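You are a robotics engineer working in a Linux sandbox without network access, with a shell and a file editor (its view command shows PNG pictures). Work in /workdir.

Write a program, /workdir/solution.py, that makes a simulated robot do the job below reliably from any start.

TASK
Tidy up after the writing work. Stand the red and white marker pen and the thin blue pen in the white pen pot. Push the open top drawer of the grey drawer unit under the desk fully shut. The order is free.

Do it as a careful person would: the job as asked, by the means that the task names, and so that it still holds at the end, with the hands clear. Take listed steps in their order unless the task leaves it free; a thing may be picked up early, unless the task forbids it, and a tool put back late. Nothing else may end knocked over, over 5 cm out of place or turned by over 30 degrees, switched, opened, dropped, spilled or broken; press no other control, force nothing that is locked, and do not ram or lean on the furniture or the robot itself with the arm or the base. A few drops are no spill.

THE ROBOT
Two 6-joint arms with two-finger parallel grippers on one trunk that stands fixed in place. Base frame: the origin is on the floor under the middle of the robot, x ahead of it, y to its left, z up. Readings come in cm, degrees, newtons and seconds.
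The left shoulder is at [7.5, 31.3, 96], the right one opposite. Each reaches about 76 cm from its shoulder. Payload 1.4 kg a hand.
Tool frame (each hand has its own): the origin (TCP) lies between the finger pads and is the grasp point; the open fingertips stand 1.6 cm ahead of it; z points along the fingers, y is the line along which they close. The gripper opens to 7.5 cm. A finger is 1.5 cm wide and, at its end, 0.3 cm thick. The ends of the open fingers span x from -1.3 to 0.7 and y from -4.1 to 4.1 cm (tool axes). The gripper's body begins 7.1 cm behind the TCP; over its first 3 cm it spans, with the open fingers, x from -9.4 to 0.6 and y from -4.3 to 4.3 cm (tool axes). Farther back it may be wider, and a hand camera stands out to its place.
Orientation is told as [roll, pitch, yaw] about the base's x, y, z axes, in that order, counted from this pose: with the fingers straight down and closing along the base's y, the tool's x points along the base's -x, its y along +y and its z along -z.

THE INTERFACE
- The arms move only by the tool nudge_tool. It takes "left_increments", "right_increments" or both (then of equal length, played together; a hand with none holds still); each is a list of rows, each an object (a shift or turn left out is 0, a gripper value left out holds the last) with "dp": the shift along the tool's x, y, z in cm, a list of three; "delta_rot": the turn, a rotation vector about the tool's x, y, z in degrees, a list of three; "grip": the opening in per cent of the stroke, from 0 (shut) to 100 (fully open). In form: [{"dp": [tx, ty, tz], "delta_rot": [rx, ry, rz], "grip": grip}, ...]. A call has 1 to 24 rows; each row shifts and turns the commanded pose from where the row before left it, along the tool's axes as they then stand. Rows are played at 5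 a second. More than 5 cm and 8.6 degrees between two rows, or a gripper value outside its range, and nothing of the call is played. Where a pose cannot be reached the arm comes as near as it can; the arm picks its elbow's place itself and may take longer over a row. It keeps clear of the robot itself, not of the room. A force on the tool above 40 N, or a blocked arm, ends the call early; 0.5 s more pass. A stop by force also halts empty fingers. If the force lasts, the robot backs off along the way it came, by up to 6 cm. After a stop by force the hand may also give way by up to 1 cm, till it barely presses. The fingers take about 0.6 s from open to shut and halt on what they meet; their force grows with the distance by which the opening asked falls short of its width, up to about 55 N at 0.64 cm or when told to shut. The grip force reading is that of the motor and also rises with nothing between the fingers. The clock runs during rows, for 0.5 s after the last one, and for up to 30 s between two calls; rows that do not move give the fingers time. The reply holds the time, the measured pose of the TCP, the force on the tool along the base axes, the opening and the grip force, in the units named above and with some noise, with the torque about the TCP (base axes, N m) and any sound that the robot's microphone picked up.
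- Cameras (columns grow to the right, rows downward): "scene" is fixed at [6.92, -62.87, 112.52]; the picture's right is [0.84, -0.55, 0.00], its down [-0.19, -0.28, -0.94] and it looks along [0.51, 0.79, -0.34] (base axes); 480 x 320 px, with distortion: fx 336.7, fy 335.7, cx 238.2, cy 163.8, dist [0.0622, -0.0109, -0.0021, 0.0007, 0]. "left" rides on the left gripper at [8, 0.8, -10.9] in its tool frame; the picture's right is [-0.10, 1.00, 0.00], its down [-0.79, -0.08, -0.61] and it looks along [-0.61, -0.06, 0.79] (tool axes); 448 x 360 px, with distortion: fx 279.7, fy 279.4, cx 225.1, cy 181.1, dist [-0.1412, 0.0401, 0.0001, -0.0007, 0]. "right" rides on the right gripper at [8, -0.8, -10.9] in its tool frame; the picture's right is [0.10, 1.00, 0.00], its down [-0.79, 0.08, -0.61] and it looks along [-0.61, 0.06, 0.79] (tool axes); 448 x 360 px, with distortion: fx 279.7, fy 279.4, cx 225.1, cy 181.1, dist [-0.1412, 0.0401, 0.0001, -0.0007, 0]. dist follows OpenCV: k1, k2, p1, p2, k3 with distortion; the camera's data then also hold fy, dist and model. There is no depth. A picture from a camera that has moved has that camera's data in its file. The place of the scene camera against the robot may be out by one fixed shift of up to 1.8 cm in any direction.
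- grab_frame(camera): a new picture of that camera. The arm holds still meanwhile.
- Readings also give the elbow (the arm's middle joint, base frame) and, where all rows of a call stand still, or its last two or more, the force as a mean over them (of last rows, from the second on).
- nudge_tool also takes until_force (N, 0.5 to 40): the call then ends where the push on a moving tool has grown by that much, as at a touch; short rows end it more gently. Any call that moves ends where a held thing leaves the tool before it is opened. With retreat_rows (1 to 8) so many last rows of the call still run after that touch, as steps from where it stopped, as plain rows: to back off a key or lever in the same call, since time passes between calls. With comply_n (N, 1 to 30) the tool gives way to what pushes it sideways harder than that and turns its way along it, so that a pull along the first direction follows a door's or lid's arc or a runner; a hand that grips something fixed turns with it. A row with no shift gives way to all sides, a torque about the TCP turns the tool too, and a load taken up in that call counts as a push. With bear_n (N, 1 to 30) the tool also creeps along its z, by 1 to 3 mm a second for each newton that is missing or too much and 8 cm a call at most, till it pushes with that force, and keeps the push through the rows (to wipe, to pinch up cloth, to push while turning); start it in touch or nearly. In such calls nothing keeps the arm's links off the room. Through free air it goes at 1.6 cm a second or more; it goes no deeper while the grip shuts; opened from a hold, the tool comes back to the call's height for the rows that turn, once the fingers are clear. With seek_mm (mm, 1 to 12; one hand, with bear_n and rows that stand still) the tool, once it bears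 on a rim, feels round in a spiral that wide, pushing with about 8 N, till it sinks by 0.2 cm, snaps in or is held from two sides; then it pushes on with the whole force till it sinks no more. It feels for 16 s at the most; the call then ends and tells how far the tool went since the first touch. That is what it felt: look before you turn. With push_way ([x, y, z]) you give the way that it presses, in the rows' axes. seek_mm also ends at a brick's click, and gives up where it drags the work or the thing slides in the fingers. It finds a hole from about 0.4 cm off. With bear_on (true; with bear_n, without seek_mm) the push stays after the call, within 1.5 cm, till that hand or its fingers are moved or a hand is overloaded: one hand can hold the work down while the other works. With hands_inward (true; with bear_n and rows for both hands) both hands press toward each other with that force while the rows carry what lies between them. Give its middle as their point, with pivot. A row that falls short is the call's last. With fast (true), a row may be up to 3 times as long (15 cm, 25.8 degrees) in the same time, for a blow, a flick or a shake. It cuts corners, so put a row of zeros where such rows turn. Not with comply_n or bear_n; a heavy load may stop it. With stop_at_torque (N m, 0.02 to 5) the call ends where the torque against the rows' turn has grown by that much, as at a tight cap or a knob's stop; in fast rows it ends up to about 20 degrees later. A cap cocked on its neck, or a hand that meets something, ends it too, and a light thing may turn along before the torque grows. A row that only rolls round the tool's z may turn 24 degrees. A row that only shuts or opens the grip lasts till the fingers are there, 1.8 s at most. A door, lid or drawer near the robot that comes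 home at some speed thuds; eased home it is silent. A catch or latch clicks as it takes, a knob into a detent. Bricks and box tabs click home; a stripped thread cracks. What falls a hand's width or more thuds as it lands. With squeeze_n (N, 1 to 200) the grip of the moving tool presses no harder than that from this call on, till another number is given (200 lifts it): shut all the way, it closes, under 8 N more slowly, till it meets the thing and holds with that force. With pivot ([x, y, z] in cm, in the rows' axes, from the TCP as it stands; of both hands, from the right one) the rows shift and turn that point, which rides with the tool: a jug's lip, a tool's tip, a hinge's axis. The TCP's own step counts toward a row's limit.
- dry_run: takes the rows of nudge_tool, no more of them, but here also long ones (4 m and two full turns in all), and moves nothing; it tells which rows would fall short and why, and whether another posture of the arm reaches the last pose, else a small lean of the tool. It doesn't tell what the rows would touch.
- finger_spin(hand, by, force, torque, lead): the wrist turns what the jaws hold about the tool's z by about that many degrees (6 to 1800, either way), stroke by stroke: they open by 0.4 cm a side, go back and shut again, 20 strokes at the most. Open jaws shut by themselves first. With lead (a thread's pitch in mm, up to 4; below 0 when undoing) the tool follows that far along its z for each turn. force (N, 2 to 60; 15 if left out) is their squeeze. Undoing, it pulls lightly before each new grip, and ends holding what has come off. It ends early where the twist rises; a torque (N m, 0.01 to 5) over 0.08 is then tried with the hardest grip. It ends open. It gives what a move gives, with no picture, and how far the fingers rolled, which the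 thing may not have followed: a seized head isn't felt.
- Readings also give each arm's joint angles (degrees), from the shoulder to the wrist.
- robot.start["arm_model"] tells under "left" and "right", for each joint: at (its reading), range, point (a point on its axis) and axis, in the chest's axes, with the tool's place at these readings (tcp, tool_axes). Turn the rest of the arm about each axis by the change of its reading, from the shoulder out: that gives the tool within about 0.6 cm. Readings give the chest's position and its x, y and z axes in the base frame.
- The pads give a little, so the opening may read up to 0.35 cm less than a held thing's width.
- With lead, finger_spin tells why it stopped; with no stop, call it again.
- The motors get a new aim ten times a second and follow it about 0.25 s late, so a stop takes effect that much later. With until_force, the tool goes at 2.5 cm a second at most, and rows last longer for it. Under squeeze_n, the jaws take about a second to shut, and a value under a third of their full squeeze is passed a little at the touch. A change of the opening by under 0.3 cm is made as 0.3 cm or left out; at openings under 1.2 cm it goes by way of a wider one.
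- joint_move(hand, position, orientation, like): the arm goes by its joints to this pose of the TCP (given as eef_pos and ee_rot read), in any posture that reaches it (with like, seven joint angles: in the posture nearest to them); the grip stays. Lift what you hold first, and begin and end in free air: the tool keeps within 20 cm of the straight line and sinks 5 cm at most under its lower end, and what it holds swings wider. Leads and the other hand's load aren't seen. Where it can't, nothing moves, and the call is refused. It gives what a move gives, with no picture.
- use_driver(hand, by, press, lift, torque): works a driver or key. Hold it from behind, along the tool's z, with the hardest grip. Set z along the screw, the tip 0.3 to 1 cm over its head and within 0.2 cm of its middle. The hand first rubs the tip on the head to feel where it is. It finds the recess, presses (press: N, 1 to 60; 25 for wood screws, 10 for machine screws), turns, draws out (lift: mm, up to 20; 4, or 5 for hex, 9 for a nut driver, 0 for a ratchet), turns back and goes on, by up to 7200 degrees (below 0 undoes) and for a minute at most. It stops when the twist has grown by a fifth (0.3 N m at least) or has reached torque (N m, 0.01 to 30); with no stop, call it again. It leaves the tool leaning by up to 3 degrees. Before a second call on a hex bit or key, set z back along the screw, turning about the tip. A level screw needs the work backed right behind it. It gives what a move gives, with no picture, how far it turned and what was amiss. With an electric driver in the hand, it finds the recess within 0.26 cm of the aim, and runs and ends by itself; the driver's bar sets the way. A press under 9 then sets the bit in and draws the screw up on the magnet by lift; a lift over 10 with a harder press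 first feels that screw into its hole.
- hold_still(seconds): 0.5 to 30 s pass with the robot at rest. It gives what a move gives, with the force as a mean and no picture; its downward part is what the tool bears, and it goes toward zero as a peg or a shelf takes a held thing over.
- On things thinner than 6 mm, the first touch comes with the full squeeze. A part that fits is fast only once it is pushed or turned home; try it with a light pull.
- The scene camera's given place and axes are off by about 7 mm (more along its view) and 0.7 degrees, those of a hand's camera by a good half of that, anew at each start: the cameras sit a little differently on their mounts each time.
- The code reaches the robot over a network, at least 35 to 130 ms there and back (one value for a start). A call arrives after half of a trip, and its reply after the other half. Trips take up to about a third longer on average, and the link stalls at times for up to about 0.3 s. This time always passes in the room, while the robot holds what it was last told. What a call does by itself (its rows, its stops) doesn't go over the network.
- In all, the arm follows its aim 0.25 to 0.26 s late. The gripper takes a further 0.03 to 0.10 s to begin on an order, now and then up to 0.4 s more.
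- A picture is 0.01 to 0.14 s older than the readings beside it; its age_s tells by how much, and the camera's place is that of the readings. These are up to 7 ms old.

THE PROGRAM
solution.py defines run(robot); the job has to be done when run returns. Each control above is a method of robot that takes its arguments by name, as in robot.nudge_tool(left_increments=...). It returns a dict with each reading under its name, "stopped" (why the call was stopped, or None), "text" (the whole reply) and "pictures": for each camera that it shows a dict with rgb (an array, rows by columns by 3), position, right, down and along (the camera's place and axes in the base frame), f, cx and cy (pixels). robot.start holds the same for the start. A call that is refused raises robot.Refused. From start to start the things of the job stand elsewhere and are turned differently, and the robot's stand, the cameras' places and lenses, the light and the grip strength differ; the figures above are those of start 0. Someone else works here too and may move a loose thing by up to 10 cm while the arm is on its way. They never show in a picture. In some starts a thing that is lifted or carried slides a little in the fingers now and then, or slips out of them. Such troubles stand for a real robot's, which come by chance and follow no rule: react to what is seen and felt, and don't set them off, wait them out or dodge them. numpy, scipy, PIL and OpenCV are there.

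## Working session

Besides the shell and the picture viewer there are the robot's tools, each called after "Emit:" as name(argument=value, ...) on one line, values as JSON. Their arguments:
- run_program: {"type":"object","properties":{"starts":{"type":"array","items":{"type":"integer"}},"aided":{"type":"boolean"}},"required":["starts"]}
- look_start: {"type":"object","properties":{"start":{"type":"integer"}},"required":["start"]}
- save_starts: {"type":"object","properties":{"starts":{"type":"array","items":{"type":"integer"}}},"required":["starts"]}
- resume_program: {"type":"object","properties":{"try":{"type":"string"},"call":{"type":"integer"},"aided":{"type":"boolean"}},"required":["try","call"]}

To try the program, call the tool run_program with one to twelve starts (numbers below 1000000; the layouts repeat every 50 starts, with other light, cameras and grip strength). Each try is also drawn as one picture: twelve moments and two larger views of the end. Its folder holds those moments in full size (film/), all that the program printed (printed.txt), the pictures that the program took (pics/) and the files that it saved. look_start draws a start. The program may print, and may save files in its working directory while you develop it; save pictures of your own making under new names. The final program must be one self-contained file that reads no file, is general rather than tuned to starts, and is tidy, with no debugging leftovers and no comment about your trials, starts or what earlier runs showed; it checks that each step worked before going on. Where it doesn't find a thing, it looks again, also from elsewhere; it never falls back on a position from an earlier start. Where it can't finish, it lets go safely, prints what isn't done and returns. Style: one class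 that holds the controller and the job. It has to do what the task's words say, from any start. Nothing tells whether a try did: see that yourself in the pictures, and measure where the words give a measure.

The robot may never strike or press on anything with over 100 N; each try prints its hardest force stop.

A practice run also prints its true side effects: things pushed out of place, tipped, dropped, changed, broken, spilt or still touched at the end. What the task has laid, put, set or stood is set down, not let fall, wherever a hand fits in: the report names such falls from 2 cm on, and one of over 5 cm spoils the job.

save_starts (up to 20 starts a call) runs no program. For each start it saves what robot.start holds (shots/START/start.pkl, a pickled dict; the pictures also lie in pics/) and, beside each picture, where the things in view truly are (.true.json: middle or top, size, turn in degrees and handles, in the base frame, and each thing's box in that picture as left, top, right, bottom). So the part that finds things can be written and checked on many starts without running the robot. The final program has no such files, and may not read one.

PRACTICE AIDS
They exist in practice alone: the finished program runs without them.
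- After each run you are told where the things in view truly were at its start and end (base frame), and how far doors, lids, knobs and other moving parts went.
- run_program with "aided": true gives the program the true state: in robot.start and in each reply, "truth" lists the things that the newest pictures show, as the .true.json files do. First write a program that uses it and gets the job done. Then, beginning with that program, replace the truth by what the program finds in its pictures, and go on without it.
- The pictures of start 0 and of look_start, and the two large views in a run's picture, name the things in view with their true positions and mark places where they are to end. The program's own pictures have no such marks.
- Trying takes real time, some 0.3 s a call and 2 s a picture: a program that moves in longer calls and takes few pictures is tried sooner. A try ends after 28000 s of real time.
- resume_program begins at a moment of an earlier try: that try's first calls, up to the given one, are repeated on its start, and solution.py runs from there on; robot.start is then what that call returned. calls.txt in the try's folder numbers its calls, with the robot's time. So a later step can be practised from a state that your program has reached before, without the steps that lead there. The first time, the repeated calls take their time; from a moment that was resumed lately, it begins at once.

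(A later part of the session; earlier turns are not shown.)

```bash
cd /workdir && cat src/c_plan.py
```

```text
    # ------------------------------------------------------------------ planning

    def pen_axes(self):
        """Middle and direction of each pen that lies on the desk or stands in the pot."""
        lying = {name: (place[:3] + PENS[name].radius * UP, self.level(place[3])) for name, place in self.lying.items()}
        return {**lying, **self.standing}

    def drawer_distance(self, points):
        local = points - self.drawer
        return np.minimum(self.box_distance(local, (0, -FRONT_HALF_WIDTH, -60), (100, FRONT_HALF_WIDTH, 0)),
                          self.box_distance(local, (-HANDLE_DEPTH, -HANDLE_HALF_WIDTH, -7), (0, HANDLE_HALF_WIDTH, -4)))

    def obstacles(self, points):
        """Distances of points from everything that is known of the room, by name."""
        room = {"robot": np.minimum(*(self.box_distance(points, *box) for box in ROBOT_BOXES)),
                "desk": self.box_distance(points, (self.edge, -200, self.desk - DESK_THICKNESS), (200, 200, self.desk)),
                "clutter": self.box_distance(points, (self.edge + CLEAR_DEPTH, -200, self.desk),
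                                             (200, 200, self.desk + CLUTTER_HEIGHT))}
        if self.drawer is not None:
            room["drawer"] = self.drawer_distance(points)
        pot, doubt = (self.pot_was, MOVED) if self.pot is None else (self.pot, 0)
        if pot is not None:
            local = points - pot
            beyond = np.stack([np.hypot(local[..., 0], local[..., 1]) - POT_RADIUS - doubt,
                               local[..., 2] - POT_HEIGHT - doubt / 2])
            room["pot"] = np.hypot(*np.maximum(beyond, 0)) + np.minimum(beyond.max(0), 0)
        for name, (middle, direction) in self.pen_axes().items():
            reach = (PENS[name].half - PENS[name].radius) * direction
            room[name] = self.segment_distance(points, middle - reach, middle + reach) - PENS[name].radius
        return room

    def arm_distance(self, hand, points, postures):
        """Distances of points from an arm in any of these postures."""
        centres, radii = self.spheres(hand, np.atleast_2d(postures), STROKE / 2)
        coarse = np.r_[COARSE_SPHERES, HAND_SPHERES:len(radii)]
        centres, radii = centres[:, coarse].reshape(-1, 3), np.tile(np.maximum(radii[coarse], 3.5), len(centres))
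        squares = (points ** 2).sum(-1)[..., None] - 2 * points @ centres.T + (centres ** 2).sum(1)
        return (np.sqrt(np.maximum(squares, 0)) - radii).min(-1)

    def pen_clearance(self, joints):
        """The least distance of the held pen from the room in each posture, and from being over the desk's edge.

        The pot is also given room for a pen that swings down in the fingers.
        """
        held, other = self.held, OTHER[self.held.hand]
        tcp, axes = self.forward(held.hand, joints)
        way, closing, length = axes @ held.way, axes[..., 1], (held.tip - FINGERTIP) @ held.way
        tip, hanging = tcp + axes @ held.tip, self.unit(closing * closing[..., 2:] - UP)
        shaft = tip[..., None, :] - np.linspace(0.5, 2 * PENS[held.name].half - 0.5, 7)[:, None] * way[..., None, :]
        swung = np.stack([tip + length * (share * self.unit(way + pull * hanging) - way)
                          for pull in (0.5, 1.5, 20) for share in (0.6, 1)], -2)
        room = [*self.obstacles(shaft).values(), self.arm_distance(other, shaft, self.joints(other)),
                shaft[..., 3:4, 0] - self.edge + 1]
        room += [np.maximum(apart, 1.4) for name, apart in self.obstacles(swung).items()
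                 if name == "pot" or name in self.standing]
        return np.min([apart.min(-1) for apart in room], 0) - 0.9

    def clearance(self, hand, joints, gap, without=(), on_desk=False):
        """The least distance of the arm from the room in each posture; on_desk lets the fingers touch the desk."""
        centres, radii = self.spheres(hand, joints, gap)
        room = self.obstacles(centres)
        if on_desk:
            room["desk"][..., :FINGER_SPHERES] = np.inf
        return np.min([(distances - radii).min(-1) for name, distances in room.items() if name not in without], 0)

    @staticmethod
    def lacking(value, wanted, least):
        """The cost of a value that falls short of what is wanted; below the least it is endless."""
        return np.where(value < least, np.inf, (np.maximum(wanted - value, 0) / (wanted - least)) ** 2)

    def rate(self, hand, joints, clearance_cost):
        """Costs of rows of postures, by their reach and by clearance_cost(the rows that are in reach)."""
        cost = self.lacking(self.joint_margin(hand, joints).min(1), 4, 0)
        cost += self.lacking(joints[..., 2].min(1), JOINT_LOW[2] + 16, JOINT_LOW[2] - 2)
        reached = np.isfinite(cost)
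        if reached.any():
            cost[reached] += clearance_cost(joints[reached])
        return cost

    def plan_path(self, hand, goal):
        """A clear way to these joint angles, as waypoints, or None."""
        start, other = self.joints(hand), OTHER[hand]

        def room_along(joints):
            centres, radii = self.spheres(hand, joints, self.gap(hand))
            room = np.minimum(self.clearance(hand, joints, self.gap(hand)),
                              (self.arm_distance(other, centres, self.joints(other)) - radii).min(-1) - 2)
            return room if hand in self.free_hands() else np.minimum(room, self.pen_clearance(joints))

        ends = np.minimum(room_along(np.array([start, goal])), 3.0) - 0.3
        shares, best = np.linspace(0, 1, 14)[:, None], None
        for count, scatter in ((1, 0), (150, 10), (250, 18), (400, 25), (400, 25)):
            noise = self.random.normal(0, scatter, (count, 1, 6)) + self.random.normal(0, scatter / 2, (count, 2, 6))
            noise *= self.random.uniform(0.2, 1, (count, 1, 1))
            steps = np.sort(self.random.uniform(0, 1, (count, 2, 1)), 1) if scatter else np.array([[[1 / 3], [2 / 3]]])
            vias = np.clip(start + steps * (goal - start) + noise, JOINT_LOW + self.joint_error[hand],
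                           JOINT_HIGH + self.joint_error[hand])
            corners = np.concatenate([np.tile(start, (count, 1, 1)), vias, np.tile(goal, (count, 1, 1))], 1)
            joints = (corners[:, :-1, None] + shares * np.diff(corners, axis=1)[:, :, None]).reshape(count, -1, 6)
            tcp = self.forward(hand, joints)[0]
            wanted = np.minimum(3.0, np.minimum(ends[0] + 0.2 * np.linalg.norm(tcp - tcp[:, :1], axis=-1),
                                                ends[1] + 0.2 * np.linalg.norm(tcp - tcp[:, -1:], axis=-1)))
            lack = np.maximum(wanted - room_along(joints), 0).max(1)
            cost = 200 * lack + np.linalg.norm(np.diff(corners, axis=1), axis=-1).sum(1)
            if best is None or cost.min() < best[0]:
                best = cost.min(), lack[cost.argmin()], corners[cost.argmin()]
            if best[1] < 0.2:
                break
        return best[2][1:] if best[1] < 1.2 else None

    def plan_view(self, hand, targets, steepness, busy, across, anew):
        """Postures from which the hand's camera sees the targets, the best first.

        They keep clear of the other arm's busy postures, and the first of these hides no target.
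        The camera looks down by about the given steepness, and along the direction across if it can.
        With anew, it leaves the place where it is.
        """
        middle, other, (camera, lens) = np.mean(targets, 0), OTHER[hand], self.mount[hand]
        axes = Rotation.from_quat(self.random.standard_normal((60000, 4))).as_matrix()
        aims = self.unit(self.random.uniform((-0.55, -0.5, 1), (0.55, -0.2, 1), (len(axes), 3)))
        eyes = middle - self.random.uniform(22, 52, (len(axes), 1)) * np.einsum("nij,nj->ni", axes @ lens, aims)
        joints = self.inverse(hand, eyes - axes @ camera, axes)
        joints = np.vstack([self.joints(hand), joints[(self.joint_margin(hand, joints) > 1) & (eyes[:, 2] > middle[2])]])
        tcp, axes = self.forward(hand, joints)
        eyes, sight = tcp + axes @ camera, self.unit(middle - tcp - axes @ camera)
        local = (targets - eyes[:, None]) @ axes @ lens
        across_view, down_view = np.abs(local[..., 0]), local[..., 1]
        beyond = np.max([across_view - 0.68 * local[..., 2], -down_view - 0.56 * local[..., 2],
                         down_view + 0.26 * local[..., 2] - 0.6 * np.maximum(across_view - 0.1 * local[..., 2], 0)], 0)
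        cost = np.clip(beyond, 0, 6).sum(1) * 2 + np.linalg.norm(middle - eyes, axis=1) / 10
        cost += ((np.degrees(np.arcsin(-sight[:, 2])) - steepness) / 12) ** 2
        moved = np.linalg.norm(joints - joints[0], axis=1)
        cost += moved / 150 + 1.5 * (moved > 0) + 8 * anew * np.exp(-np.linalg.norm(eyes - eyes[0], axis=1) / 10)
        if across is not None:
            cost += 4 * (1 - np.abs(self.unit(sight * (1, 1, 0)) @ across))
        centres, radii = self.spheres(hand, joints, 0)
        cost += 3 * self.lacking(self.clearance(hand, joints, 0), 8, 3)
        cost += 3 * self.lacking((self.arm_distance(other, centres, [*busy, self.joints(other)]) - radii).min(-1), 12, 5)
        cost += 3 * self.lacking(centres[:, :, 2].min(1) - self.desk - POT_HEIGHT, 6, 3)
        cost += 3 * self.lacking(45 - np.abs(centres[:, :, 1]).max(1), 0, -6)
        centres, radii = (values[FINGER_SPHERES:] for values in self.spheres(other, busy[0], STROKE / 2))
        for target in targets:
            miss = (self.segment_distance(centres, eyes[:, None], target) - radii).min(1)
            cost += np.clip(2 - miss, 0, 3)
        order = np.argsort(cost)[:4]
        return joints[order[np.isfinite(cost[order])]]

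    def grip_poses(self, name, places, grips):
        """The tool's ways from pinching a lying pen, fingertips on the desk, up to hovering; and its axes.

        A grip is (end of the pen, side, tilt, bank about the pen, skew against it).
        """
        pen = PENS[name]
        end, side, tilt, bank, skew = grips.T[..., None]
        free, tilt = -end * self.level(places[..., 3]), np.radians(tilt)
        x, z = side * (free * np.cos(tilt) + UP * np.sin(tilt)), free * np.sin(tilt) - UP * np.cos(tilt)
        axes = self.turn(skew * UP) @ self.turn(bank * free) @ np.stack([x, np.cross(z, x), z], -1)
        corners = 0.85 * np.abs(axes[:, 2, 0]) + (pen.radius + 0.3) * np.abs(axes[:, 2, 1])
        beyond = (corners - pen.radius) / axes[:, 2, 2]
        pinch = places[..., :3] + pen.radius * UP - (pen.half - pen.grip_in) * free
        tcp = pinch + beyond[:, None] * axes[..., 2] - axes @ FINGERTIP
        back = self.unit(UP - axes[:, 2:, 1] * axes[..., 1])
        hover = HOVER * back + 4 * side * free
        return tcp[:, None] + np.stack([0 * back, 2.7 * back, 4.2 * back, 2.1 * back + hover / 2, hover], 1), axes

    def rate_grips(self, hand, name, places, grips):
        """The cost of each grip on a pen that lies at these places."""
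        way, axes = self.grip_poses(name, places, grips)
        gap = 2 * PENS[name].radius + OPENING
        cost = self.rate(hand, self.inverse(hand, way, axes[:, None]), lambda joints: 8 * self.lacking(
            self.clearance(hand, joints, gap, without=[name], on_desk=True).min(1), 2.5, 0.3))
        _, _, tilt, bank, skew = grips.T
        cost += (np.maximum(np.abs(tilt) - 15, 0) / 25) ** 2
        return cost + 4 * (bank / PENS[name].bank) ** 2 + (skew / 10) ** 2

    @staticmethod
    def hold_of(hand, name, end, side, tilt):
        """Where a pen sits in the tool's frame after a grip: its free tip, and the way toward that tip."""
        pen, tilt = PENS[name], np.radians(tilt)
        way = np.array([side * np.cos(tilt), 0, np.sin(tilt)])
        pinch = FINGERTIP - (pen.radius - 0.85 * abs(np.sin(tilt))) / np.cos(tilt) * UP
        return SimpleNamespace(hand=hand, name=name, end=end, grip=(end, side, np.degrees(tilt)), way=way,
                               tip=pinch + (2 * pen.half - pen.grip_in) * way)

    def entry_axes(self, entries):
        """The direction from a pen's tip to its top, for each entry."""
        lean = np.radians(entries[:, 2:3])
        return UP * np.cos(lean) + self.level(entries[:, 3]) * np.sin(lean)

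    def entry_tips(self, entries, depths):
        """Where a pen's tip is at these depths below the rim, for entries (x, y off the middle, lean, its azimuth)."""
        drift = self.level(entries[:, 3]) * np.tan(np.radians(entries[:, 2:3])) / 2
        mouth = self.pot + np.column_stack([entries[:, :2], np.full(len(entries), POT_HEIGHT)])
        return mouth[:, None] - depths[..., None] * UP - np.maximum(depths, 0)[..., None] * drift[:, None]

    def plan_entries(self, name):
        """Entries of a pen by lean and by offset, and their costs by the room left to the wall and the other pen.

        The first pen should lean away from the robot, so that it comes to rest out of the second one's way.
        """
        leans = [(0, 0)] + list(itertools.product((7, 14, 20), range(0, 360, 30)))
        offsets = np.vstack([np.zeros((1, 3))] + [size * self.level(np.arange(0, 360, 30)) for size in (1.0, 1.9)])
        entries = np.array([(*offset[:2], *lean) for lean in leans for offset in offsets])
        tips = self.entry_tips(entries, np.array([0.1, 3, 6, POT_HEIGHT - POT_FLOOR - 1]))
        shafts = tips[:, :, None] + np.linspace(0, 10.5, 8)[:, None] * self.entry_axes(entries)[:, None, None]
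        local = shafts - self.pot
        wall = np.where(local[..., 2] < POT_HEIGHT + 0.5, POT_INSIDE - np.hypot(local[..., 0], local[..., 1]), np.inf)
        wall -= PENS[name].radius
        cost = 3 * self.lacking(wall[:, 0].min(1), 2.5, 0.5) + 2 * self.lacking(wall.min((1, 2)), 1.5, -0.3)
        for other in set(self.standing) - {name}:
            apart = self.obstacles(shafts)[other].min((1, 2)) - PENS[name].radius
            cost += 4 * self.lacking(np.maximum(apart, -1), 1, -1)
        if set(PENS) - set(self.standing) - {name}:
            cost += 2 * (entries[:, 2] < 10) + 0.8 * (1 - self.level(entries[:, 3])[:, 0])
        return entries.reshape(len(leans), -1, 4), (cost + (entries[:, 2] / 14) ** 2).reshape(len(leans), -1)

    def rate_insertions(self, held, entries, spins, shorts, others):
        """Costs, postures and poses that bring a held pen from over the rim to the floor, or short of it."""
        down = -self.entry_axes(entries)
        closing = self.unit(np.cross(self.level(spins), down))
        axes = (np.stack([down, closing, np.cross(down, closing)], -1)
                @ np.array([held.way, (0, 1, 0), np.cross(held.way, (0, 1, 0))]))
        depths = np.stack(np.broadcast_arrays(-2.5, 3.0, POT_HEIGHT - POT_FLOOR - shorts), -1)
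        tcp = self.entry_tips(entries, depths) - (axes @ held.tip)[:, None]
        joints = self.inverse(held.hand, tcp, axes[:, None])

        def crowding(rows):
            centres, radii = self.spheres(held.hand, rows, 2 * PENS[held.name].radius + OPENING / 2)
            room = {name: (apart - radii).min((1, 2)) for name, apart in self.obstacles(centres).items()}
            hard = np.min([apart for name, apart in room.items() if name not in self.standing], 0)
            return 5 * self.lacking(hard, 1.5, -0.3) + sum(3 * np.maximum(1.2 - room[name], 0) ** 2 for name in others)

        return 1.5 * shorts + self.rate(held.hand, joints, crowding), joints, tcp, axes

    def plan_insertion(self, held, choice, near=None):
        """The best way to stand a held pen in the pot; with near, one that begins close to that posture.

        The best leans for each spin of the hand about the pen are found first, and then their offsets.
        """
        entries, costs = choice
        spins, leans, shorts = self.grid(np.arange(0, 360, 10.0), np.arange(len(entries)), np.array([0, 1.4]))
        cost = self.rate_insertions(held, entries[leans, costs.argmin(1)[leans]], spins, shorts, ())[0]
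        cost = (cost + costs.min(1)[leans]).reshape(-1, 2 * len(entries))
        rows = (np.argsort(cost, 1)[:, :3] + cost.shape[1] * np.arange(len(cost))[:, None]).ravel()
        rows = np.append(rows[np.isfinite(cost.ravel()[rows])], cost.argmin())
        rows, offsets = self.grid(rows, np.arange(entries.shape[1]))
        cost, joints, tcp, axes = self.rate_insertions(held, entries[leans[rows], offsets], spins[rows], shorts[rows],
                                                       self.standing)
        cost += costs[leans[rows], offsets]
        for failed in self.failed["pot", held.name]:
            cost += 5 * np.exp(-np.linalg.norm(tcp[:, 1] - failed, axis=1) / 1.5)
        best = (cost + (0 if near is None else np.linalg.norm(joints[:, 0] - near, axis=1) / 25)).argmin()
        return SimpleNamespace(cost=cost[best], joints=joints[best], tcp=tcp[best], axes=axes[best],
                               short=shorts[rows[best]])

    def insertion_costs(self, name):
        """What it costs to stand a pen in the pot from each hold of each hand."""
        entries = self.plan_entries(name)
        return {(hand, *hold): self.plan_insertion(self.hold_of(hand, name, 1, *hold), entries).cost
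                for hand in HANDS for hold in HOLDS}

    def plan_grip(self, name):
        """The best hand and grip for a lying pen, and how awkward that grip is (endless if there is none).

        A grip from which the pen cannot well be stood in the pot counts as one that lays it down anew.
        """
        onward = self.insertion_costs(name)
        relay = min(min(onward.values()), 50) + RELAY_COST
        banks = np.linspace(-1.6, 1.6, 17) * PENS[name].bank
        grips = np.array([(end, *hold, bank, skew) for end in (-1, 1) for hold in HOLDS for bank in banks
                          for skew in (0, -10, 10, -20, 20)], float)
        awkward = np.array([self.rate_grips(hand, name, self.lying[name], grips)
                            + sum(3 * np.exp(-np.abs(grips - grip).sum(1) / 15) for grip in self.failed[hand, name])
                            for hand in HANDS])
        costs = awkward + [[min(onward[hand, side, tilt], relay) for _, side, tilt, _, _ in grips] for hand in HANDS]
        hand, grip = np.unravel_index(costs.argmin(), costs.shape)
        return HANDS[hand], grips[grip], awkward[hand, grip]

    def plan_rake(self, name):
        """A hand and its poses that draw a far pen toward the robot with shut fingers, or None.

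        The poses are those over the place behind the pen, on the desk there, and at the stroke's end.
        """
        middle, direction = self.pen_axes()[name]
        turn, pitch, roll = self.grid(np.arange(-20, 21, 10.0), np.arange(0, 61, 3.0), np.array([-90, 90]))
        plans = []
        for hand in HANDS:
            away = np.cross(direction, UP) * np.sign(np.cross(direction, UP) @ (middle - self.base[hand]))
            if away @ self.unit((middle - self.base[hand]) * (1, 1, 0)) < 0.6:
                continue
            angles = np.column_stack([np.degrees(np.arctan2(away[1], away[0])) + turn, 180 - pitch, roll])
            axes = Rotation.from_euler("ZYZ", angles, degrees=True).as_matrix()
            behind = middle - PENS[name].radius * UP + (2.5 * PENS[name].radius + 1.2) * away
            tips = behind + np.array([4 * UP - 2 * away, 0.2 * UP, 0.2 * UP - RAKE * away])
            tcp = tips - (axes @ FINGERTIP)[:, None]
            cost = (pitch / 20) ** 2 + (turn / 15) ** 2 + self.rate(
                hand, self.inverse(hand, tcp, axes[:, None]),
                lambda rows: 8 * self.lacking(self.clearance(hand, rows, 0, [name], on_desk=True).min(1), 2.5, 0.3))
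            if np.isfinite(cost.min()) and self.obstacles(middle - RAKE * away + np.outer((-1, 0, 1), direction)
                                                           * PENS[name].half)["pot"].min() > 2:
                plans.append((cost.min(), hand, tcp[cost.argmin()], axes[cost.argmin()]))
        if not plans or middle[0] < self.edge + RAKE + 6:
            return None
        return min(plans, key=lambda plan: plan[0])[1:]

    def plan_relay(self):
        """Where to lay the held pen so that a new grip can stand it in the pot: cost, place and grip, or None."""
        held, pen = self.held, PENS[self.held.name]
        x, y, azimuth = self.grid(self.edge + np.arange(6, 21, 2.5), np.arange(-36, 37, 6.0), np.arange(0, 360, 15.0))
        places = np.column_stack([x, y, np.full(len(x), self.desk), azimuth])
        shafts = places[:, None, :3] + np.linspace(-1, 1, 5)[:, None] * pen.half * self.level(azimuth)[:, None]
        room = self.obstacles(shafts + 0.1 * UP)
        apart = np.min([values.min(1) for name, values in room.items() if name != "desk"], 0)
        cost = 2 * self.lacking(apart, 8, 3.5) + 2 * self.lacking(shafts[..., 0].min(1) - self.edge, 7, 2.5)
        cost += np.linalg.norm(places[:, :2] - self.pose(held.hand)[0][:2], axis=1) / 20
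        grips = np.array([(*held.grip, bank, 0) for bank in np.linspace(-0.6, 0.6, 5) * pen.bank])
        laying = np.array([self.rate_grips(held.hand, held.name, places, np.tile(grip, (len(places), 1)))
                           for grip in grips])
        cost += laying.min(0) / 2
        keep, regrip = np.argsort(cost)[:500], np.zeros(500)
        if self.pot is not None:
            onward = self.insertion_costs(held.name)
            regrip = np.min([onward[hand, side, tilt] + self.rate_grips(
                hand, held.name, places[keep], np.tile((end, side, tilt, bank * pen.bank, 0), (len(keep), 1)))
                for hand, side, tilt in sorted(onward, key=onward.get)[:6]
                for end in (-1, 1) for bank in (-0.4, 0, 0.4)], 0)
        best = (cost[keep] + np.minimum(regrip, 100)).argmin()
        if not np.isfinite(cost[keep[best]]):
            return None
        return SimpleNamespace(cost=cost[keep[best]] + regrip[best], place=places[keep[best]],
                               grip=grips[laying[:, keep[best]].argmin()])

    def rate_pushes(self, hand, pushes):
        """The costs and the postures of pushes that move the drawer's face home.

        A push is (yaw, pitch and roll at first, the same at last, length of that turn, place on the face,
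        lead before the face, way to spare beyond home).
        """
        first, last, length, aside, below, lead, beyond = np.split(pushes, (3, 6, 7, 8, 9, 10), 1)
        gone = np.linspace(0, 1, 13) * (lead + self.drawer_home - self.drawer[0] + beyond)
        angles = first[:, None] + np.minimum(gone / length, 1)[..., None] * (last - first)[:, None]
        axes = Rotation.from_euler("ZYZ", (angles * (1, -1, 1) + (0, 180, 0)).reshape(-1, 3), degrees=True)
        axes = axes.as_matrix().reshape(len(pushes), -1, 3, 3)
        tips = self.drawer + np.stack(np.broadcast_arrays(gone - lead, aside, -below), -1)
        joints = self.inverse(hand, tips - axes @ FINGERTIP, axes)

        def crowding(rows):
            centres, radii = self.spheres(hand, rows, 0)
            tcp, tool = self.forward(hand, rows)
            pushed = np.maximum(tcp + tool @ FINGERTIP - self.drawer, 0) * (1, 0, 0)
            drawer = self.drawer_distance(centres - pushed[:, :, None]) - radii
            room = {name: (apart - radii).min((1, 2)) for name, apart in self.obstacles(centres).items()}
            loose = [apart for name, apart in room.items() if name not in ("desk", "robot", "drawer")]
            return (12 * self.lacking(room["desk"], 4, -0.5) + 8 * self.lacking(room["robot"], 4.5, 0.5)
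                    + 12 * self.lacking(np.min(loose, 0), 7, 1)
                    + 5 * self.lacking(drawer[:, 0].min(1), 4, 0.5)
                    + 3 * self.lacking(drawer[..., FINGER_SPHERES:].min((1, 2)), 4, 0.5)
                    + 12 * self.lacking(drawer[..., TIP_SPHERES:FINGER_SPHERES].min((1, 2)), 0.8, -3))

        cost = np.linalg.norm(last - first, axis=1) / 60 + 4 * (1 - axes[:, -1, 0, 2])
        return cost + 15 * self.lacking(beyond[:, 0], 4.5, 0) + self.rate(hand, joints, crowding), joints

    def plan_push(self):
        """A hand, and its postures that push the drawer's face beside the handle from open to beyond shut."""
        plans = []
        for hand, side in itertools.product(HANDS, (-1, 1)):
            low, high = np.sort([(-50, -10, -100, -35, 55, -100, 18, side * (HANDLE_HALF_WIDTH + 3.5), 3.5, 1.5, 0.5),
                                 (50, 65, 100, 35, 85, 100, 37, side * (FRONT_HALF_WIDTH - 4), 8, 5, 4.5)], 0)
            pushes = self.random.uniform(low, high, (4000, len(low)))
            for scatter in (0.15, 0.12, 0.09, 0.06, 0.04, 0.03):
                costs, joints = self.rate_pushes(hand, pushes)
                plans.append((costs.min(), hand, joints[costs.argmin()]))
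                parents = np.repeat(pushes[np.argsort(costs)[:8]], 40, 0)
                pushes = np.clip(self.random.normal(parents, scatter * (high - low)), low, high)
        for cost, hand, joints in sorted(plans, key=lambda plan: plan[0])[:14]:
            if np.isfinite(cost) and self.plan_path(hand, joints[0]) is not None:
                return hand, joints
        return None
```

```bash
cd /workdir && cat src/d_job.py; cat src/z_dev.py
```

```text
    # ------------------------------------------------------------------ moving

    def send(self, hand, rows, **options):
        """Play rows on one arm. Returns why they were cut short, or None."""
        for first in range(0, len(rows), 24):
            self.reading = self.robot.nudge_tool(**{f"{hand}_increments": rows[first:first + 24]}, **options)
            reason = self.reading["stopped"] or ("a pose was out of reach" if "short" in self.reading["text"] else None)
            if reason:
                self.accept_pose(hand)
                self.adrift.add(hand)
                return reason
        return None

    def accept_pose(self, hand):
        """Count further moves from where the arm stands."""
        self.command[hand], self.aim[hand], self.trim[hand] = self.read_pose(hand), self.joints(hand), np.zeros(6)

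    def anchor(self, hand):
        """After a stop the arm's commanded pose is not known: command it to be just where it is."""
        self.accept_pose(hand)
        with contextlib.suppress(self.robot.Refused):
            self.reading = self.robot.joint_move(hand=hand, position=self.reading[f"{hand}_eef_pos"],
                                                 orientation=self.reading[f"{hand}_ee_rot"],
                                                 like=self.reading[f"{hand}_joint angles"])
            self.adrift.discard(hand)

    def follow(self, hand, waypoints, pace=1.0, grip=None, wary=False, **options):
        """Move through true joint angles; if wary, slowly near the room. Returns why it was cut short, or None."""
        corners = np.vstack([self.inverse(hand, *self.command[hand]),
                             np.atleast_2d(waypoints) - self.joint_error[hand] + self.trim[hand]])
        corners[1:] = np.clip(corners[1:], JOINT_LOW - 3, JOINT_HIGH + 3)
        shares = np.linspace(0, 1, 40, endpoint=False)[:, None]
        joints = np.vstack([start + shares * (end - start) for start, end in zip(corners, corners[1:])] + [corners[-1]])

        def steps(tcp, axes):
            return (np.einsum("nji,nj->ni", axes[:-1], np.diff(tcp, axis=0)),
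                    Rotation.from_matrix(np.swapaxes(axes[:-1], 1, 2) @ axes[1:]).as_rotvec(degrees=True))

        if wary:
            pace = pace * np.clip(self.clearance(hand, joints[1:], self.gap(hand)) / 4 - 0.75, 0.3, 1)
        shifts, turns = steps(*self.forward(hand, joints))
        effort = np.max([np.linalg.norm(shifts, axis=1) / 4, np.linalg.norm(turns, axis=1) / 7,
                         np.abs(np.diff(joints, axis=0)).max(1) / 5], 0) / pace + 1e-6
        effort = np.concatenate([[0], np.cumsum(effort)])
        marks = np.linspace(0, effort[-1], int(effort[-1]) + 2)
        tcp, axes = self.forward(hand, np.column_stack([np.interp(marks, effort, column) for column in joints.T]))
        tcp[0], axes[0] = self.command[hand]
        rows = [{"dp": shift.tolist(), "delta_rot": turn.tolist()} for shift, turn in zip(*steps(tcp, axes))]
        if grip is not None:
            rows[0]["grip"] = 100 * grip / STROKE
        self.command[hand], self.aim[hand] = (tcp[-1], axes[-1]), np.atleast_2d(waypoints)[-1]
        return self.send(hand, rows, **options)

    def move(self, hand, waypoints, pace, **options):
        """Move through true joint angles; a stop or a lost pen ends the present step."""
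        reason = self.follow(hand, waypoints, pace, **options)
        if self.held and self.gap(self.held.hand) < PENS[self.held.name].radius:
            name, self.held = self.held.name, None
            raise RuntimeError(f"the {name} has left the fingers")
        if reason:
            raise RuntimeError(f"the {hand} arm was stopped: {reason}")

    def glide(self, hand, tcp, axes=None, pace=0.4):
        """Move the tool along a straight line."""
        start, start_axes = self.forward(hand, self.aim[hand])
        shares = np.linspace(0, 1, 7)[1:, None]
        turn = Rotation.from_matrix(start_axes.T @ (start_axes if axes is None else axes)).as_rotvec(degrees=True)
        self.move(hand, self.inverse(hand, start + shares * (tcp - start), start_axes @ self.turn(shares * turn)), pace)

    def travel(self, hand, goal, grip=None):
        """Go to a posture by a clear way."""
        if hand in self.adrift:
            self.anchor(hand)
        if np.abs(goal - self.joints(hand)).max() < 0.5 and (grip is None or abs(grip - self.gap(hand)) < 0.3):
            return
        for _ in range(3):
            waypoints = self.plan_path(hand, goal)
            if waypoints is not None:
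                break
        else:
            raise RuntimeError(f"the {hand} arm finds no clear way")
        self.trim[hand] = np.zeros(6)
        self.move(hand, waypoints, 1.0 if hand in self.free_hands() else 0.7, grip=grip, wary=True)

    def settle(self, hand):
        """Make up for the distance by which the soft joints have stopped short of their aim."""
        for _ in range(3):
            missing = np.linalg.norm(self.forward(hand, self.aim[hand])[0] - self.pose(hand)[0])
            if missing < 0.3 or self.joint_margin(hand, self.aim[hand]) < -3:
                return
            self.trim[hand] = np.clip(self.trim[hand] + 0.9 * (self.aim[hand] - self.joints(hand)), -4, 4)
            self.move(hand, self.aim[hand], 0.3)

    def touch_down(self, hand, tcp, depth):
        """Lower the tool to a place and on, until it stalls or is that depth below it; then ease the push.

        Returns how far above the place it ends.
        """
        self.glide(hand, tcp, pace=0.2)
        for lower in np.arange(0.6, depth + 3, 0.6):
            before = self.pose(hand)[0][2]
            if before < tcp[2] - depth + 0.3:
                break
            self.glide(hand, tcp - lower * UP, pace=0.15)
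            if before - self.pose(hand)[0][2] < 0.2:
                break
        height, aim = self.pose(hand)[0][2], self.forward(hand, self.aim[hand])[0]
        if height - aim[2] > 0.6:
            self.glide(hand, aim + (height - aim[2] - 0.4) * UP, pace=0.15)
        return height - tcp[2]

    def rise(self, hand, height):
        """Lift the tool straight up; at the end of the arm's reach it also draws back toward the shoulder."""
        tcp, axes = self.forward(hand, self.aim[hand])
        slants = UP + np.linspace(0, 1, 6)[:, None] * self.unit((self.base[hand] - tcp) * (1, 1, 0))
        joints = self.inverse(hand, tcp + np.linspace(0, height, 7)[1:, None, None] * slants, axes)
        within = self.joint_margin(hand, joints) > -2
        way = joints[np.arange(len(joints)), within.argmax(1)][:np.cumprod(within.any(1)).sum()]
        if len(way):
            self.move(hand, way, 0.4)

    def set_fingers(self, hand, *gaps, **options):
        self.send(hand, [{"grip": 100 * min(gap / STROKE, 1)} for gap in gaps], **options)

    def posture(self, hand, angles, scatter=0):
        """A posture of the right arm as true joint angles of either arm, varied by the scatter."""
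        angles = angles + self.random.uniform(-scatter, scatter, 6) * (1, 0.3, 0.3, 0.3, 2, 3)
        return angles * MIRROR[hand] + self.joint_error[hand]

    def rest(self, hand):
        self.travel(hand, self.posture(hand, REST if hand in self.free_hands() else REST_OVER_DESK))

    def watch(self, hand, targets, steepness, busy=(), across=None, anew=False):
        """Bring a hand's camera to where it sees the targets, if it can."""
        busy = busy if len(busy) else [self.joints(OTHER[hand])]
        for posture in self.plan_view(hand, np.array(targets), steepness, busy, across, anew):
            if self.plan_path(hand, posture) is not None:
                self.travel(hand, posture, grip=0)
                return
        self.rest(hand)

    # ------------------------------------------------------------------ looking about

    def survey(self):
        """Look the desk over with both hands, calibrate the arms and find the things."""
        views = []
        for scatter in (0, 4):
            for hand in reversed(HANDS):
                for posture in (DRAWER_VIEW, *DESK_VIEWS):
                    stopped = self.follow(hand, self.posture(hand, posture, scatter), grip=0)
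                    views.append(self.look(hand))
                    if stopped:
                        self.anchor(hand)
                self.follow(hand, self.posture(hand, REST))
            meeting = self.calibrate(views)
            pot = self.find_pot(views, 1.0)
            if pot:
                self.pot, self.desk = pot.place, pot.place[2]
            drawer = self.find_drawer(views[::len(DESK_VIEWS) + 1])
            if meeting > 200 and pot and drawer:
                break
        self.aim = {hand: self.joints(hand) for hand in HANDS}
        self.edge = self.find_edge(views)
        if drawer:
            self.drawer, self.drawer_home = drawer.place, drawer.place[0] + DRAWER_TRAVEL
        self.find_pens(views)

    def find_pens(self, views):
        """Search the views for the pens whose places are not known."""
        for name in self.missing():
            found = self.find_lying(views, name)
            if found:
                self.lying[name] = found.place

    def missing(self):
        return [name for name in PENS if name not in self.pen_axes() and not (self.held and self.held.name == name)]

    def free_hands(self):
        return [hand for hand in HANDS if not (self.held and self.held.hand == hand)]

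    def inspect_pot(self):
        """Look into the pot from above and note which pens stand in it."""
        views = []
        for hand in self.free_hands():
            self.watch(hand, [self.pot + 2 * UP, self.pot + (POT_HEIGHT + 4) * UP], 58)
            views.append(self.look(hand))
        self.track_pot(views)
        self.standing = {}
        self.find_pens(views)
        for name in self.missing() if self.pot is not None else ():
            found = self.find_standing(views, name)
            if found:
                self.standing[name] = tuple(rows[0] for rows in self.standing_axes(name, found.place[None]))

    def search(self):
        """Look from pose after pose for whatever has gone from its place, and at last into the pot."""
        views = []
        for hand in sorted(HANDS, key=lambda hand: hand not in self.free_hands()):
            self.rest(hand)
        for hand in self.free_hands():
            for angles in DESK_VIEWS[::-1]:
                with contextlib.suppress(RuntimeError):
                    self.travel(hand, self.posture(hand, angles, 3 * (self.tries["search"] > 1)), grip=0)
                    views.append(self.look(hand))
            self.rest(hand)
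            if self.pot is None and views:
                found = self.find_pot(views)
                self.pot = found and found.place
            self.find_pens(views)
            if self.pot is not None and not self.missing():
                return
        if self.pot is not None:
            self.inspect_pot()

    # ------------------------------------------------------------------ the job

    def shut_drawer(self):
        """Push the drawer's face with shut fingers until it goes no farther, and see that it has gone in."""
        plan = self.plan_push()
        if plan is None:
            raise RuntimeError("the drawer is out of reach")
        hand, postures = plan
        stations = self.forward(hand, postures)[0][:, 0]
        self.travel(hand, postures[0], grip=0)
        self.settle(hand)
        self.follow(hand, postures[stations < max(self.drawer_home - 3, stations[0] + 0.1)], 0.25, until_force=PUSH + 5)
        reached, stalls = self.pose(hand)[0][0], 0
        for _ in range(10):
            stopped = self.follow(hand, postures[stations > min(reached + 1, stations[-2])], 0.07,
                                  until_force=PUSH + 6 * stalls)
            stalls = stalls + 1 if self.pose(hand)[0][0] < reached + 0.4 else 0
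            reached = max(reached, self.pose(hand)[0][0])
            if stalls == 2:
                break
        tcp, axes = self.pose(hand)
        self.drawer[0] = (tcp + axes @ FINGERTIP)[0]
        self.drawer_shut = stalls == 2 and (stopped or reached < stations[-1] - 1) and self.drawer[0] > self.edge
        self.move(hand, postures[stations <= max(reached - 2, stations[0])][::-1][:8], 0.6)
        self.travel(hand, self.posture(hand, DRAWER_VIEW))
        still_open = self.find_drawer([self.look(hand)])
        if still_open and np.abs(still_open.place - self.drawer)[1:].max() < 3 and still_open.place[0] < self.edge:
            self.drawer, self.drawer_shut = still_open.place, False
        self.rest(hand)

    def rake_in(self, name, hand, way, axes):
        """Set the shut fingertips down behind a pen and draw it nearer."""
        busy = self.inverse(hand, way, axes)
        self.watch(OTHER[hand], [self.lying[name][:3], self.pot + POT_HEIGHT * UP], 45, busy)
        self.travel(hand, busy[0], grip=0)
        self.settle(hand)
        del self.lying[name]
        self.touch_down(hand, way[1], 1.5)
        self.glide(hand, self.forward(hand, self.aim[hand])[0] + way[2] - way[1], pace=0.15)
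        self.rise(hand, HOVER)

    def pick_up(self, name):
        """Hover over a lying pen, look again, and take it if it still lies as planned."""
        hand, grip, awkward = self.plan_grip(name)
        rake = awkward > RAKE_COST and self.tries["rake", name] < 3 and self.plan_rake(name)
        if rake:
            self.tries["rake", name] += 1
            self.rake_in(name, *rake)
            return
        if not np.isfinite(awkward):
            raise RuntimeError(f"the {name} is out of reach")
        planned, pot, width = self.lying[name], self.pot, 2 * PENS[name].radius
        way, axes = (rows[0] for rows in self.grip_poses(name, planned, grip[None]))
        busy = self.inverse(hand, way[[-1, 0]], axes)
        self.watch(OTHER[hand], [pot, pot + POT_HEIGHT * UP], 45, busy)
        self.travel(hand, busy[0], grip=width + OPENING + abs(grip[4]) / 30)

        views = [self.look(hand), self.look(OTHER[hand])]
        self.track_pot(views)
        self.track_lying(views, name)
        if self.pot is None or name not in self.lying:
            return
        place = self.lying[name]
        if (max(np.linalg.norm(place[:2] - planned[:2]), np.linalg.norm(self.pot - pot)) > 2.5
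                or np.cos(np.radians(place[3] - planned[3])) < 0.97
                or not np.isfinite(self.rate_grips(hand, name, place, grip[None])[0])):
            return
        way, axes = (rows[0] for rows in self.grip_poses(name, place, grip[None]))
        self.glide(hand, way[2], axes)
        self.glide(hand, way[1])
        self.settle(hand)
        if not self.still_lies(self.look(hand), name) and self.tries["shy", name] < 3:
            self.tries["shy", name] += 1
            raise RuntimeError(f"the {name} is no longer between the fingers")
        self.failed[hand, name].append(grip)
        if self.touch_down(hand, way[0], 2.0) > 1.5 + OPENING / 2 * abs(axes[2, 1]):
            raise RuntimeError(f"the fingers met something over the {name}")
        self.set_fingers(hand, width + 1.0, width + 1.0)
        if abs(grip[3]) > 10:
            self.set_fingers(hand, width + 0.4, width + 0.4)
            self.glide(hand, self.forward(hand, self.aim[hand])[0] - 1.3 * UP, pace=0.15)
        del self.lying[name]
        for squeeze in (SOFT_GRIP, FULL_GRIP):
            self.set_fingers(hand, 0, 0, squeeze_n=squeeze)
            if not width - 0.5 < self.gap(hand) < width + 0.7:
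                self.set_fingers(hand, self.gap(hand) + 0.8)
                raise RuntimeError(f"the fingers missed the {name}")
        self.held = self.hold_of(hand, name, *grip[:3])
        self.rise(hand, 7)
        self.failed[hand, name].pop()

    def let_go(self):
        """Open the fingers a little and draw them up from the pen."""
        hand, width = self.held.hand, 2 * PENS[self.held.name].radius
        self.held = None
        self.set_fingers(hand, *(width + np.array([0.4, 0.9, 1.5, 1.5, 1.5])))
        self.rise(hand, HOVER)

    def lay_down(self, relay):
        """Lay the held pen on the desk."""
        hand, name = self.held.hand, self.held.name
        way, axes = (rows[0] for rows in self.grip_poses(name, relay.place, relay.grip[None]))
        busy = self.inverse(hand, way[[-1, 2, 0]], axes)
        self.watch(OTHER[hand], [relay.place[:3]], 50, busy)
        self.travel(hand, busy[1])
        self.settle(hand)
        self.touch_down(hand, way[0], 2.0)
        self.let_go()
        self.lying[name] = relay.place
        self.relays[name] += 1
        self.failed["pot", name].clear()

    def stand_in_pot(self, plan):
        """Bring the held pen over the pot, correct by what the other hand sees, lower it to the floor and let go."""
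        held = self.held
        hand, other, failed = held.hand, OTHER[held.hand], self.failed["pot", held.name]
        seen = True
        for attempt in range(6):
            targets = [self.pot, self.pot + (POT_HEIGHT + 3) * UP, plan.tcp[0]]
            self.watch(other, targets, 35, plan.joints, plan.axes[:, 1], anew=not seen)
            self.travel(hand, plan.joints[0])
            self.settle(hand)
            view = self.look(other)
            seen = self.track_pot([view]) or attempt > 1
            self.measure_held(view)
            if self.pot is None:
                return
            plan = self.plan_insertion(held, self.plan_entries(held.name), self.joints(hand))
            if not np.isfinite(plan.cost):
                return
            tcp, axes = self.pose(hand)
            if seen and np.linalg.norm(plan.tcp[0] - tcp) < 2 and np.trace(plan.axes.T @ axes) > 2.9:
                break
        else:
            failed.append(plan.tcp[1])
            raise RuntimeError(f"the {held.name} does not come to rest over the pot")
        self.glide(hand, plan.tcp[0], plan.axes)
        self.glide(hand, plan.tcp[0] - 1.2 * UP)
        self.settle(hand)
        if self.touch_down(hand, plan.tcp[1], -0.5) < 1.8 and self.pot_stays(self.look(other)):
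            above = self.touch_down(hand, plan.tcp[2], 0.3 if plan.short else 1.5) + plan.short
            if self.pot_stays(self.look(other)) and above < (2.2, 3.8)[len(failed) > 1]:
                self.let_go()
                self.rest(hand)
                self.inspect_pot()
                return
        failed.append(plan.tcp[1])
        self.glide(hand, plan.tcp[1])
        self.glide(hand, plan.tcp[0])
        raise RuntimeError(f"the {held.name} did not go down into the pot")

    def deliver(self):
        """Stand the held pen in the pot, or lay it down for a better grip."""
        plan = self.plan_insertion(self.held, self.plan_entries(self.held.name))
        if plan.cost > RELAY_COST * (1 + self.relays[self.held.name]):
            relay = self.plan_relay()
            if relay and (relay.cost + 1 < plan.cost or not np.isfinite(plan.cost)):
                self.lay_down(relay)
                return
        if not np.isfinite(plan.cost):
            raise RuntimeError(f"the {self.held.name} cannot be brought to the pot")
        self.stand_in_pot(plan)

    def back_off(self):
        """Lift whatever hand is low over the desk."""
        for hand in HANDS:
            if self.desk - 2 < self.pose(hand)[0][2] < self.desk + HOVER + (4 if self.held else 0):
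                self.rise(hand, 8)

    def next_step(self):
        """Do whatever is next. Returns True when nothing is left that could be done."""
        waiting = [name for name in PENS if name in self.lying and self.tries[name] < MOST_TRIES]
        lost = self.pot is None or (self.missing() and not self.held)
        if not self.drawer_shut and self.drawer is not None and self.tries["drawer"] < 3:
            self.tries["drawer"] += 1
            self.shut_drawer()
        elif lost and self.tries["search"] < (1 if waiting and self.pot is not None else 3):
            self.tries["search"] += 1
            self.search()
        elif self.pot is not None and self.held:
            self.deliver()
        elif self.pot is not None and waiting:
            name = min(waiting, key=lambda name: self.tries[name] // 4)
            self.tries[name] += 1
            self.tries["search"] = 0
            self.pick_up(name)
        else:
            return True
        return False

    def put_away(self):
        """Lay down a pen that is still held, and bring the hands clear."""
        relay = self.held and self.plan_relay()
        if relay:
            self.lay_down(relay)
        for hand in HANDS:
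            self.rest(hand)
        return True

    def persist(self, step, times):
        """Repeat a step, backing off after each setback, until it returns True."""
        for _ in range(times):
            try:
                if step():
                    return
            except (RuntimeError, self.robot.Refused) as setback:
                print(f"Setback: {setback}.")
                with contextlib.suppress(RuntimeError, self.robot.Refused):
                    self.back_off()

    def run(self):
        self.survey()
        self.persist(self.next_step, 40)
        self.persist(self.put_away, 3)
        undone = [f"the {name} is not seen in the pot" for name in PENS if name not in self.standing]
        undone += [] if self.drawer_shut else ["the drawer is not known to be shut"]
        print(f"Not done: {'; '.join(undone)}." if undone else "Done: both pens stand in the pot, the drawer is shut.")


def run(robot):
    DeskTidier(robot).run()


# ---- development tracing
import pickle as _pk, traceback as _tb, copy as _cp
np.set_printoptions(precision=1, suppress=True, linewidth=220)
_LOG = []; _TRACE = []; _print = print
def print(*a):
    t = " ".join(map(str, a)); _TRACE.append(t)
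    if t.startswith(("Setback", "Done", "Not done", "Traceback", "EXP")) or "Error" in t: _print(t[:160] if not "Error" in t else t)
_NAMES = {"marker": "marker pen", "blue pen": "pen"}
def _short(v):
    if isinstance(v, SimpleNamespace):
        if hasattr(v, "rgb"): return f"<{v.hand}>"
        return "{" + " ".join(f"{k}={_short(x)}" for k, x in v.__dict__.items() if k not in ("axes", "joints")) + "}"
    if isinstance(v, (list, tuple)): return "(" + ",".join(_short(x) for x in v) + ")" if len(v) < 6 else f"[{len(v)}]"
    if isinstance(v, np.ndarray): return str(v).replace("\n", "") if v.size < 10 else f"arr{v.shape}"
    if isinstance(v, float): return f"{v:.2f}"
    return str(v)
def _wrap(name, after=None, before=False):
    f = getattr(DeskTidier, name)
    def g(self, *a, **k):
        if before: print(f"[{self.reading['clock']:.0f}] >> {name} {_short([x for x in a if isinstance(x, str)])}")
        r = f(self, *a, **k)
        if after: print(f"   {name}: {after(self, r, *a, **k)}")
        return r
    setattr(DeskTidier, name, g)
def _state(T):
    return _cp.deepcopy({k: v for k, v in T.__dict__.items() if k not in ("robot", "reading", "truth") and not callable(v)})
def _look(self, hand):
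    r = self.robot.grab_frame(camera=hand)
    self.truth = {**getattr(self, "truth", {}), **{t["name"]: t for t in r.get("truth", [])}} if isinstance(r.get("truth", []), list) else {t["name"]: t for t in r["truth"]["things"]}
    _LOG.append((hand, r["pictures"][hand], {k: v for k, v in self.reading.items() if k != "pictures"}, _state(self), dict(self.truth)))
    if self.edge is not None: print(f"   look #{len(_LOG) - 1} {hand}")
    return self.make_view(hand, r["pictures"][hand])
DeskTidier.look = _look
def _tr(T, n):
    t = getattr(T, "truth", {}).get(n)
    return "" if not t else f" TRUE {t['centre']} {t.get('yaw')}"
def _h(T, hand):
    return f"tcp {T.pose(hand)[0]} off {T.pose(hand)[0] - T.forward(hand, T.aim[hand])[0]} F {T.reading[hand + '_contact_force']} gap {T.gap(hand)} gf {T.reading[hand + '_gripper_force']}"
_sip = DeskTidier.stand_in_pot
def _sip2(self, plan):
    print(f"   insertion cost {plan.cost:.1f} short {plan.short} up {-(plan.axes @ self.held.way) * 57} joints {plan.joints[0]}")
    return _sip(self, plan)
DeskTidier.stand_in_pot = _sip2
for _n in ("shut_drawer", "rake_in", "pick_up", "lay_down", "stand_in_pot", "search", "inspect_pot", "let_go"): _wrap(_n, before=True)
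_wrap("survey", lambda T, r: f"pot {T.pot}{_tr(T, 'pen pot')} edge {T.edge} drawer {T.drawer} " + " ".join(f"{n} {p}{_tr(T, _NAMES[n])}" for n, p in T.lying.items()))
_wrap("calibrate", lambda T, r, v: f"{r} {T.joint_error['left']} {T.joint_error['right']}")
_wrap("plan_grip", lambda T, r, n: _short(r))
_wrap("find_drawer", lambda T, r, v: _short(r))
_wrap("find_lying", lambda T, r, v, n: f"{n} {len(v)} {_short(r)}")
_wrap("settle", lambda T, r, h: f"trim {T.trim[h]} {_h(T, h)}")
_wrap("plan_relay", lambda T, r: _short(r))
_wrap("track_pot", lambda T, r, v: f"{r} {T.pot}{_tr(T, 'pen pot')}")
_wrap("track_lying", lambda T, r, v, n: f"{T.lying.get(n)}{_tr(T, _NAMES[n])}")
_wrap("find_standing", lambda T, r, v, n: f"{n} {_short(r)}{_tr(T, _NAMES[n])}")
def _mh(T, r, v):
    tcp, axes = T.pose(T.held.hand); n = T.hold_of(T.held.hand, T.held.name, *T.held.grip)
    return f"{r} dtip {T.held.tip - n.tip} swing {np.degrees(np.arcsin(np.cross(n.way, T.held.way)[1])):.0f} middle {tcp + axes @ (T.held.tip - PENS[T.held.name].half * T.held.way)} up {-(axes @ T.held.way) * 57}{_tr(T, _NAMES[T.held.name])}"
_wrap("measure_held", _mh)
_bp = DeskTidier.best_place
def _bp2(self, judge, start, spread, trust=0.0):
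    r = _bp(self, judge, start, spread, trust)
    if "measure_held" in judge.__qualname__ or ("pot_agreement" in judge.__qualname__ and trust) or (spread[0] == 0.6 and len(spread) == 4): print("      ", _short(r))
    return r
DeskTidier.best_place = _bp2
_wrap("still_lies", lambda T, r, v, n: f"{r} {T.lying.get(n)}{_tr(T, _NAMES[n])}")
_wrap("anchor", lambda T, r, h: f"{h} {T.adrift} {_h(T, h)}")
_wrap("touch_down", lambda T, r, h, *a: f"{r:.2f} {_h(T, h)}")
_wrap("set_fingers", lambda T, r, h, *a, **k: _h(T, h))
_send = DeskTidier.send
def _send2(self, hand, rows, **o):
    r = _send(self, hand, rows, **o)
    if r or "until_force" in o: print(f"   send {hand} {len(rows)} rows {o} -> {r and r[:70]} {_h(self, hand)} joints {self.joints(hand)}")
    return r
DeskTidier.send = _send2
_run = run
def run(robot):
    try: _run(robot)
    except Exception: print(_tb.format_exc()[-1200:])
    finally: _pk.dump(_LOG, open("log.pkl", "wb")); open("trace.txt", "w").write("\n".join(_TRACE))
```

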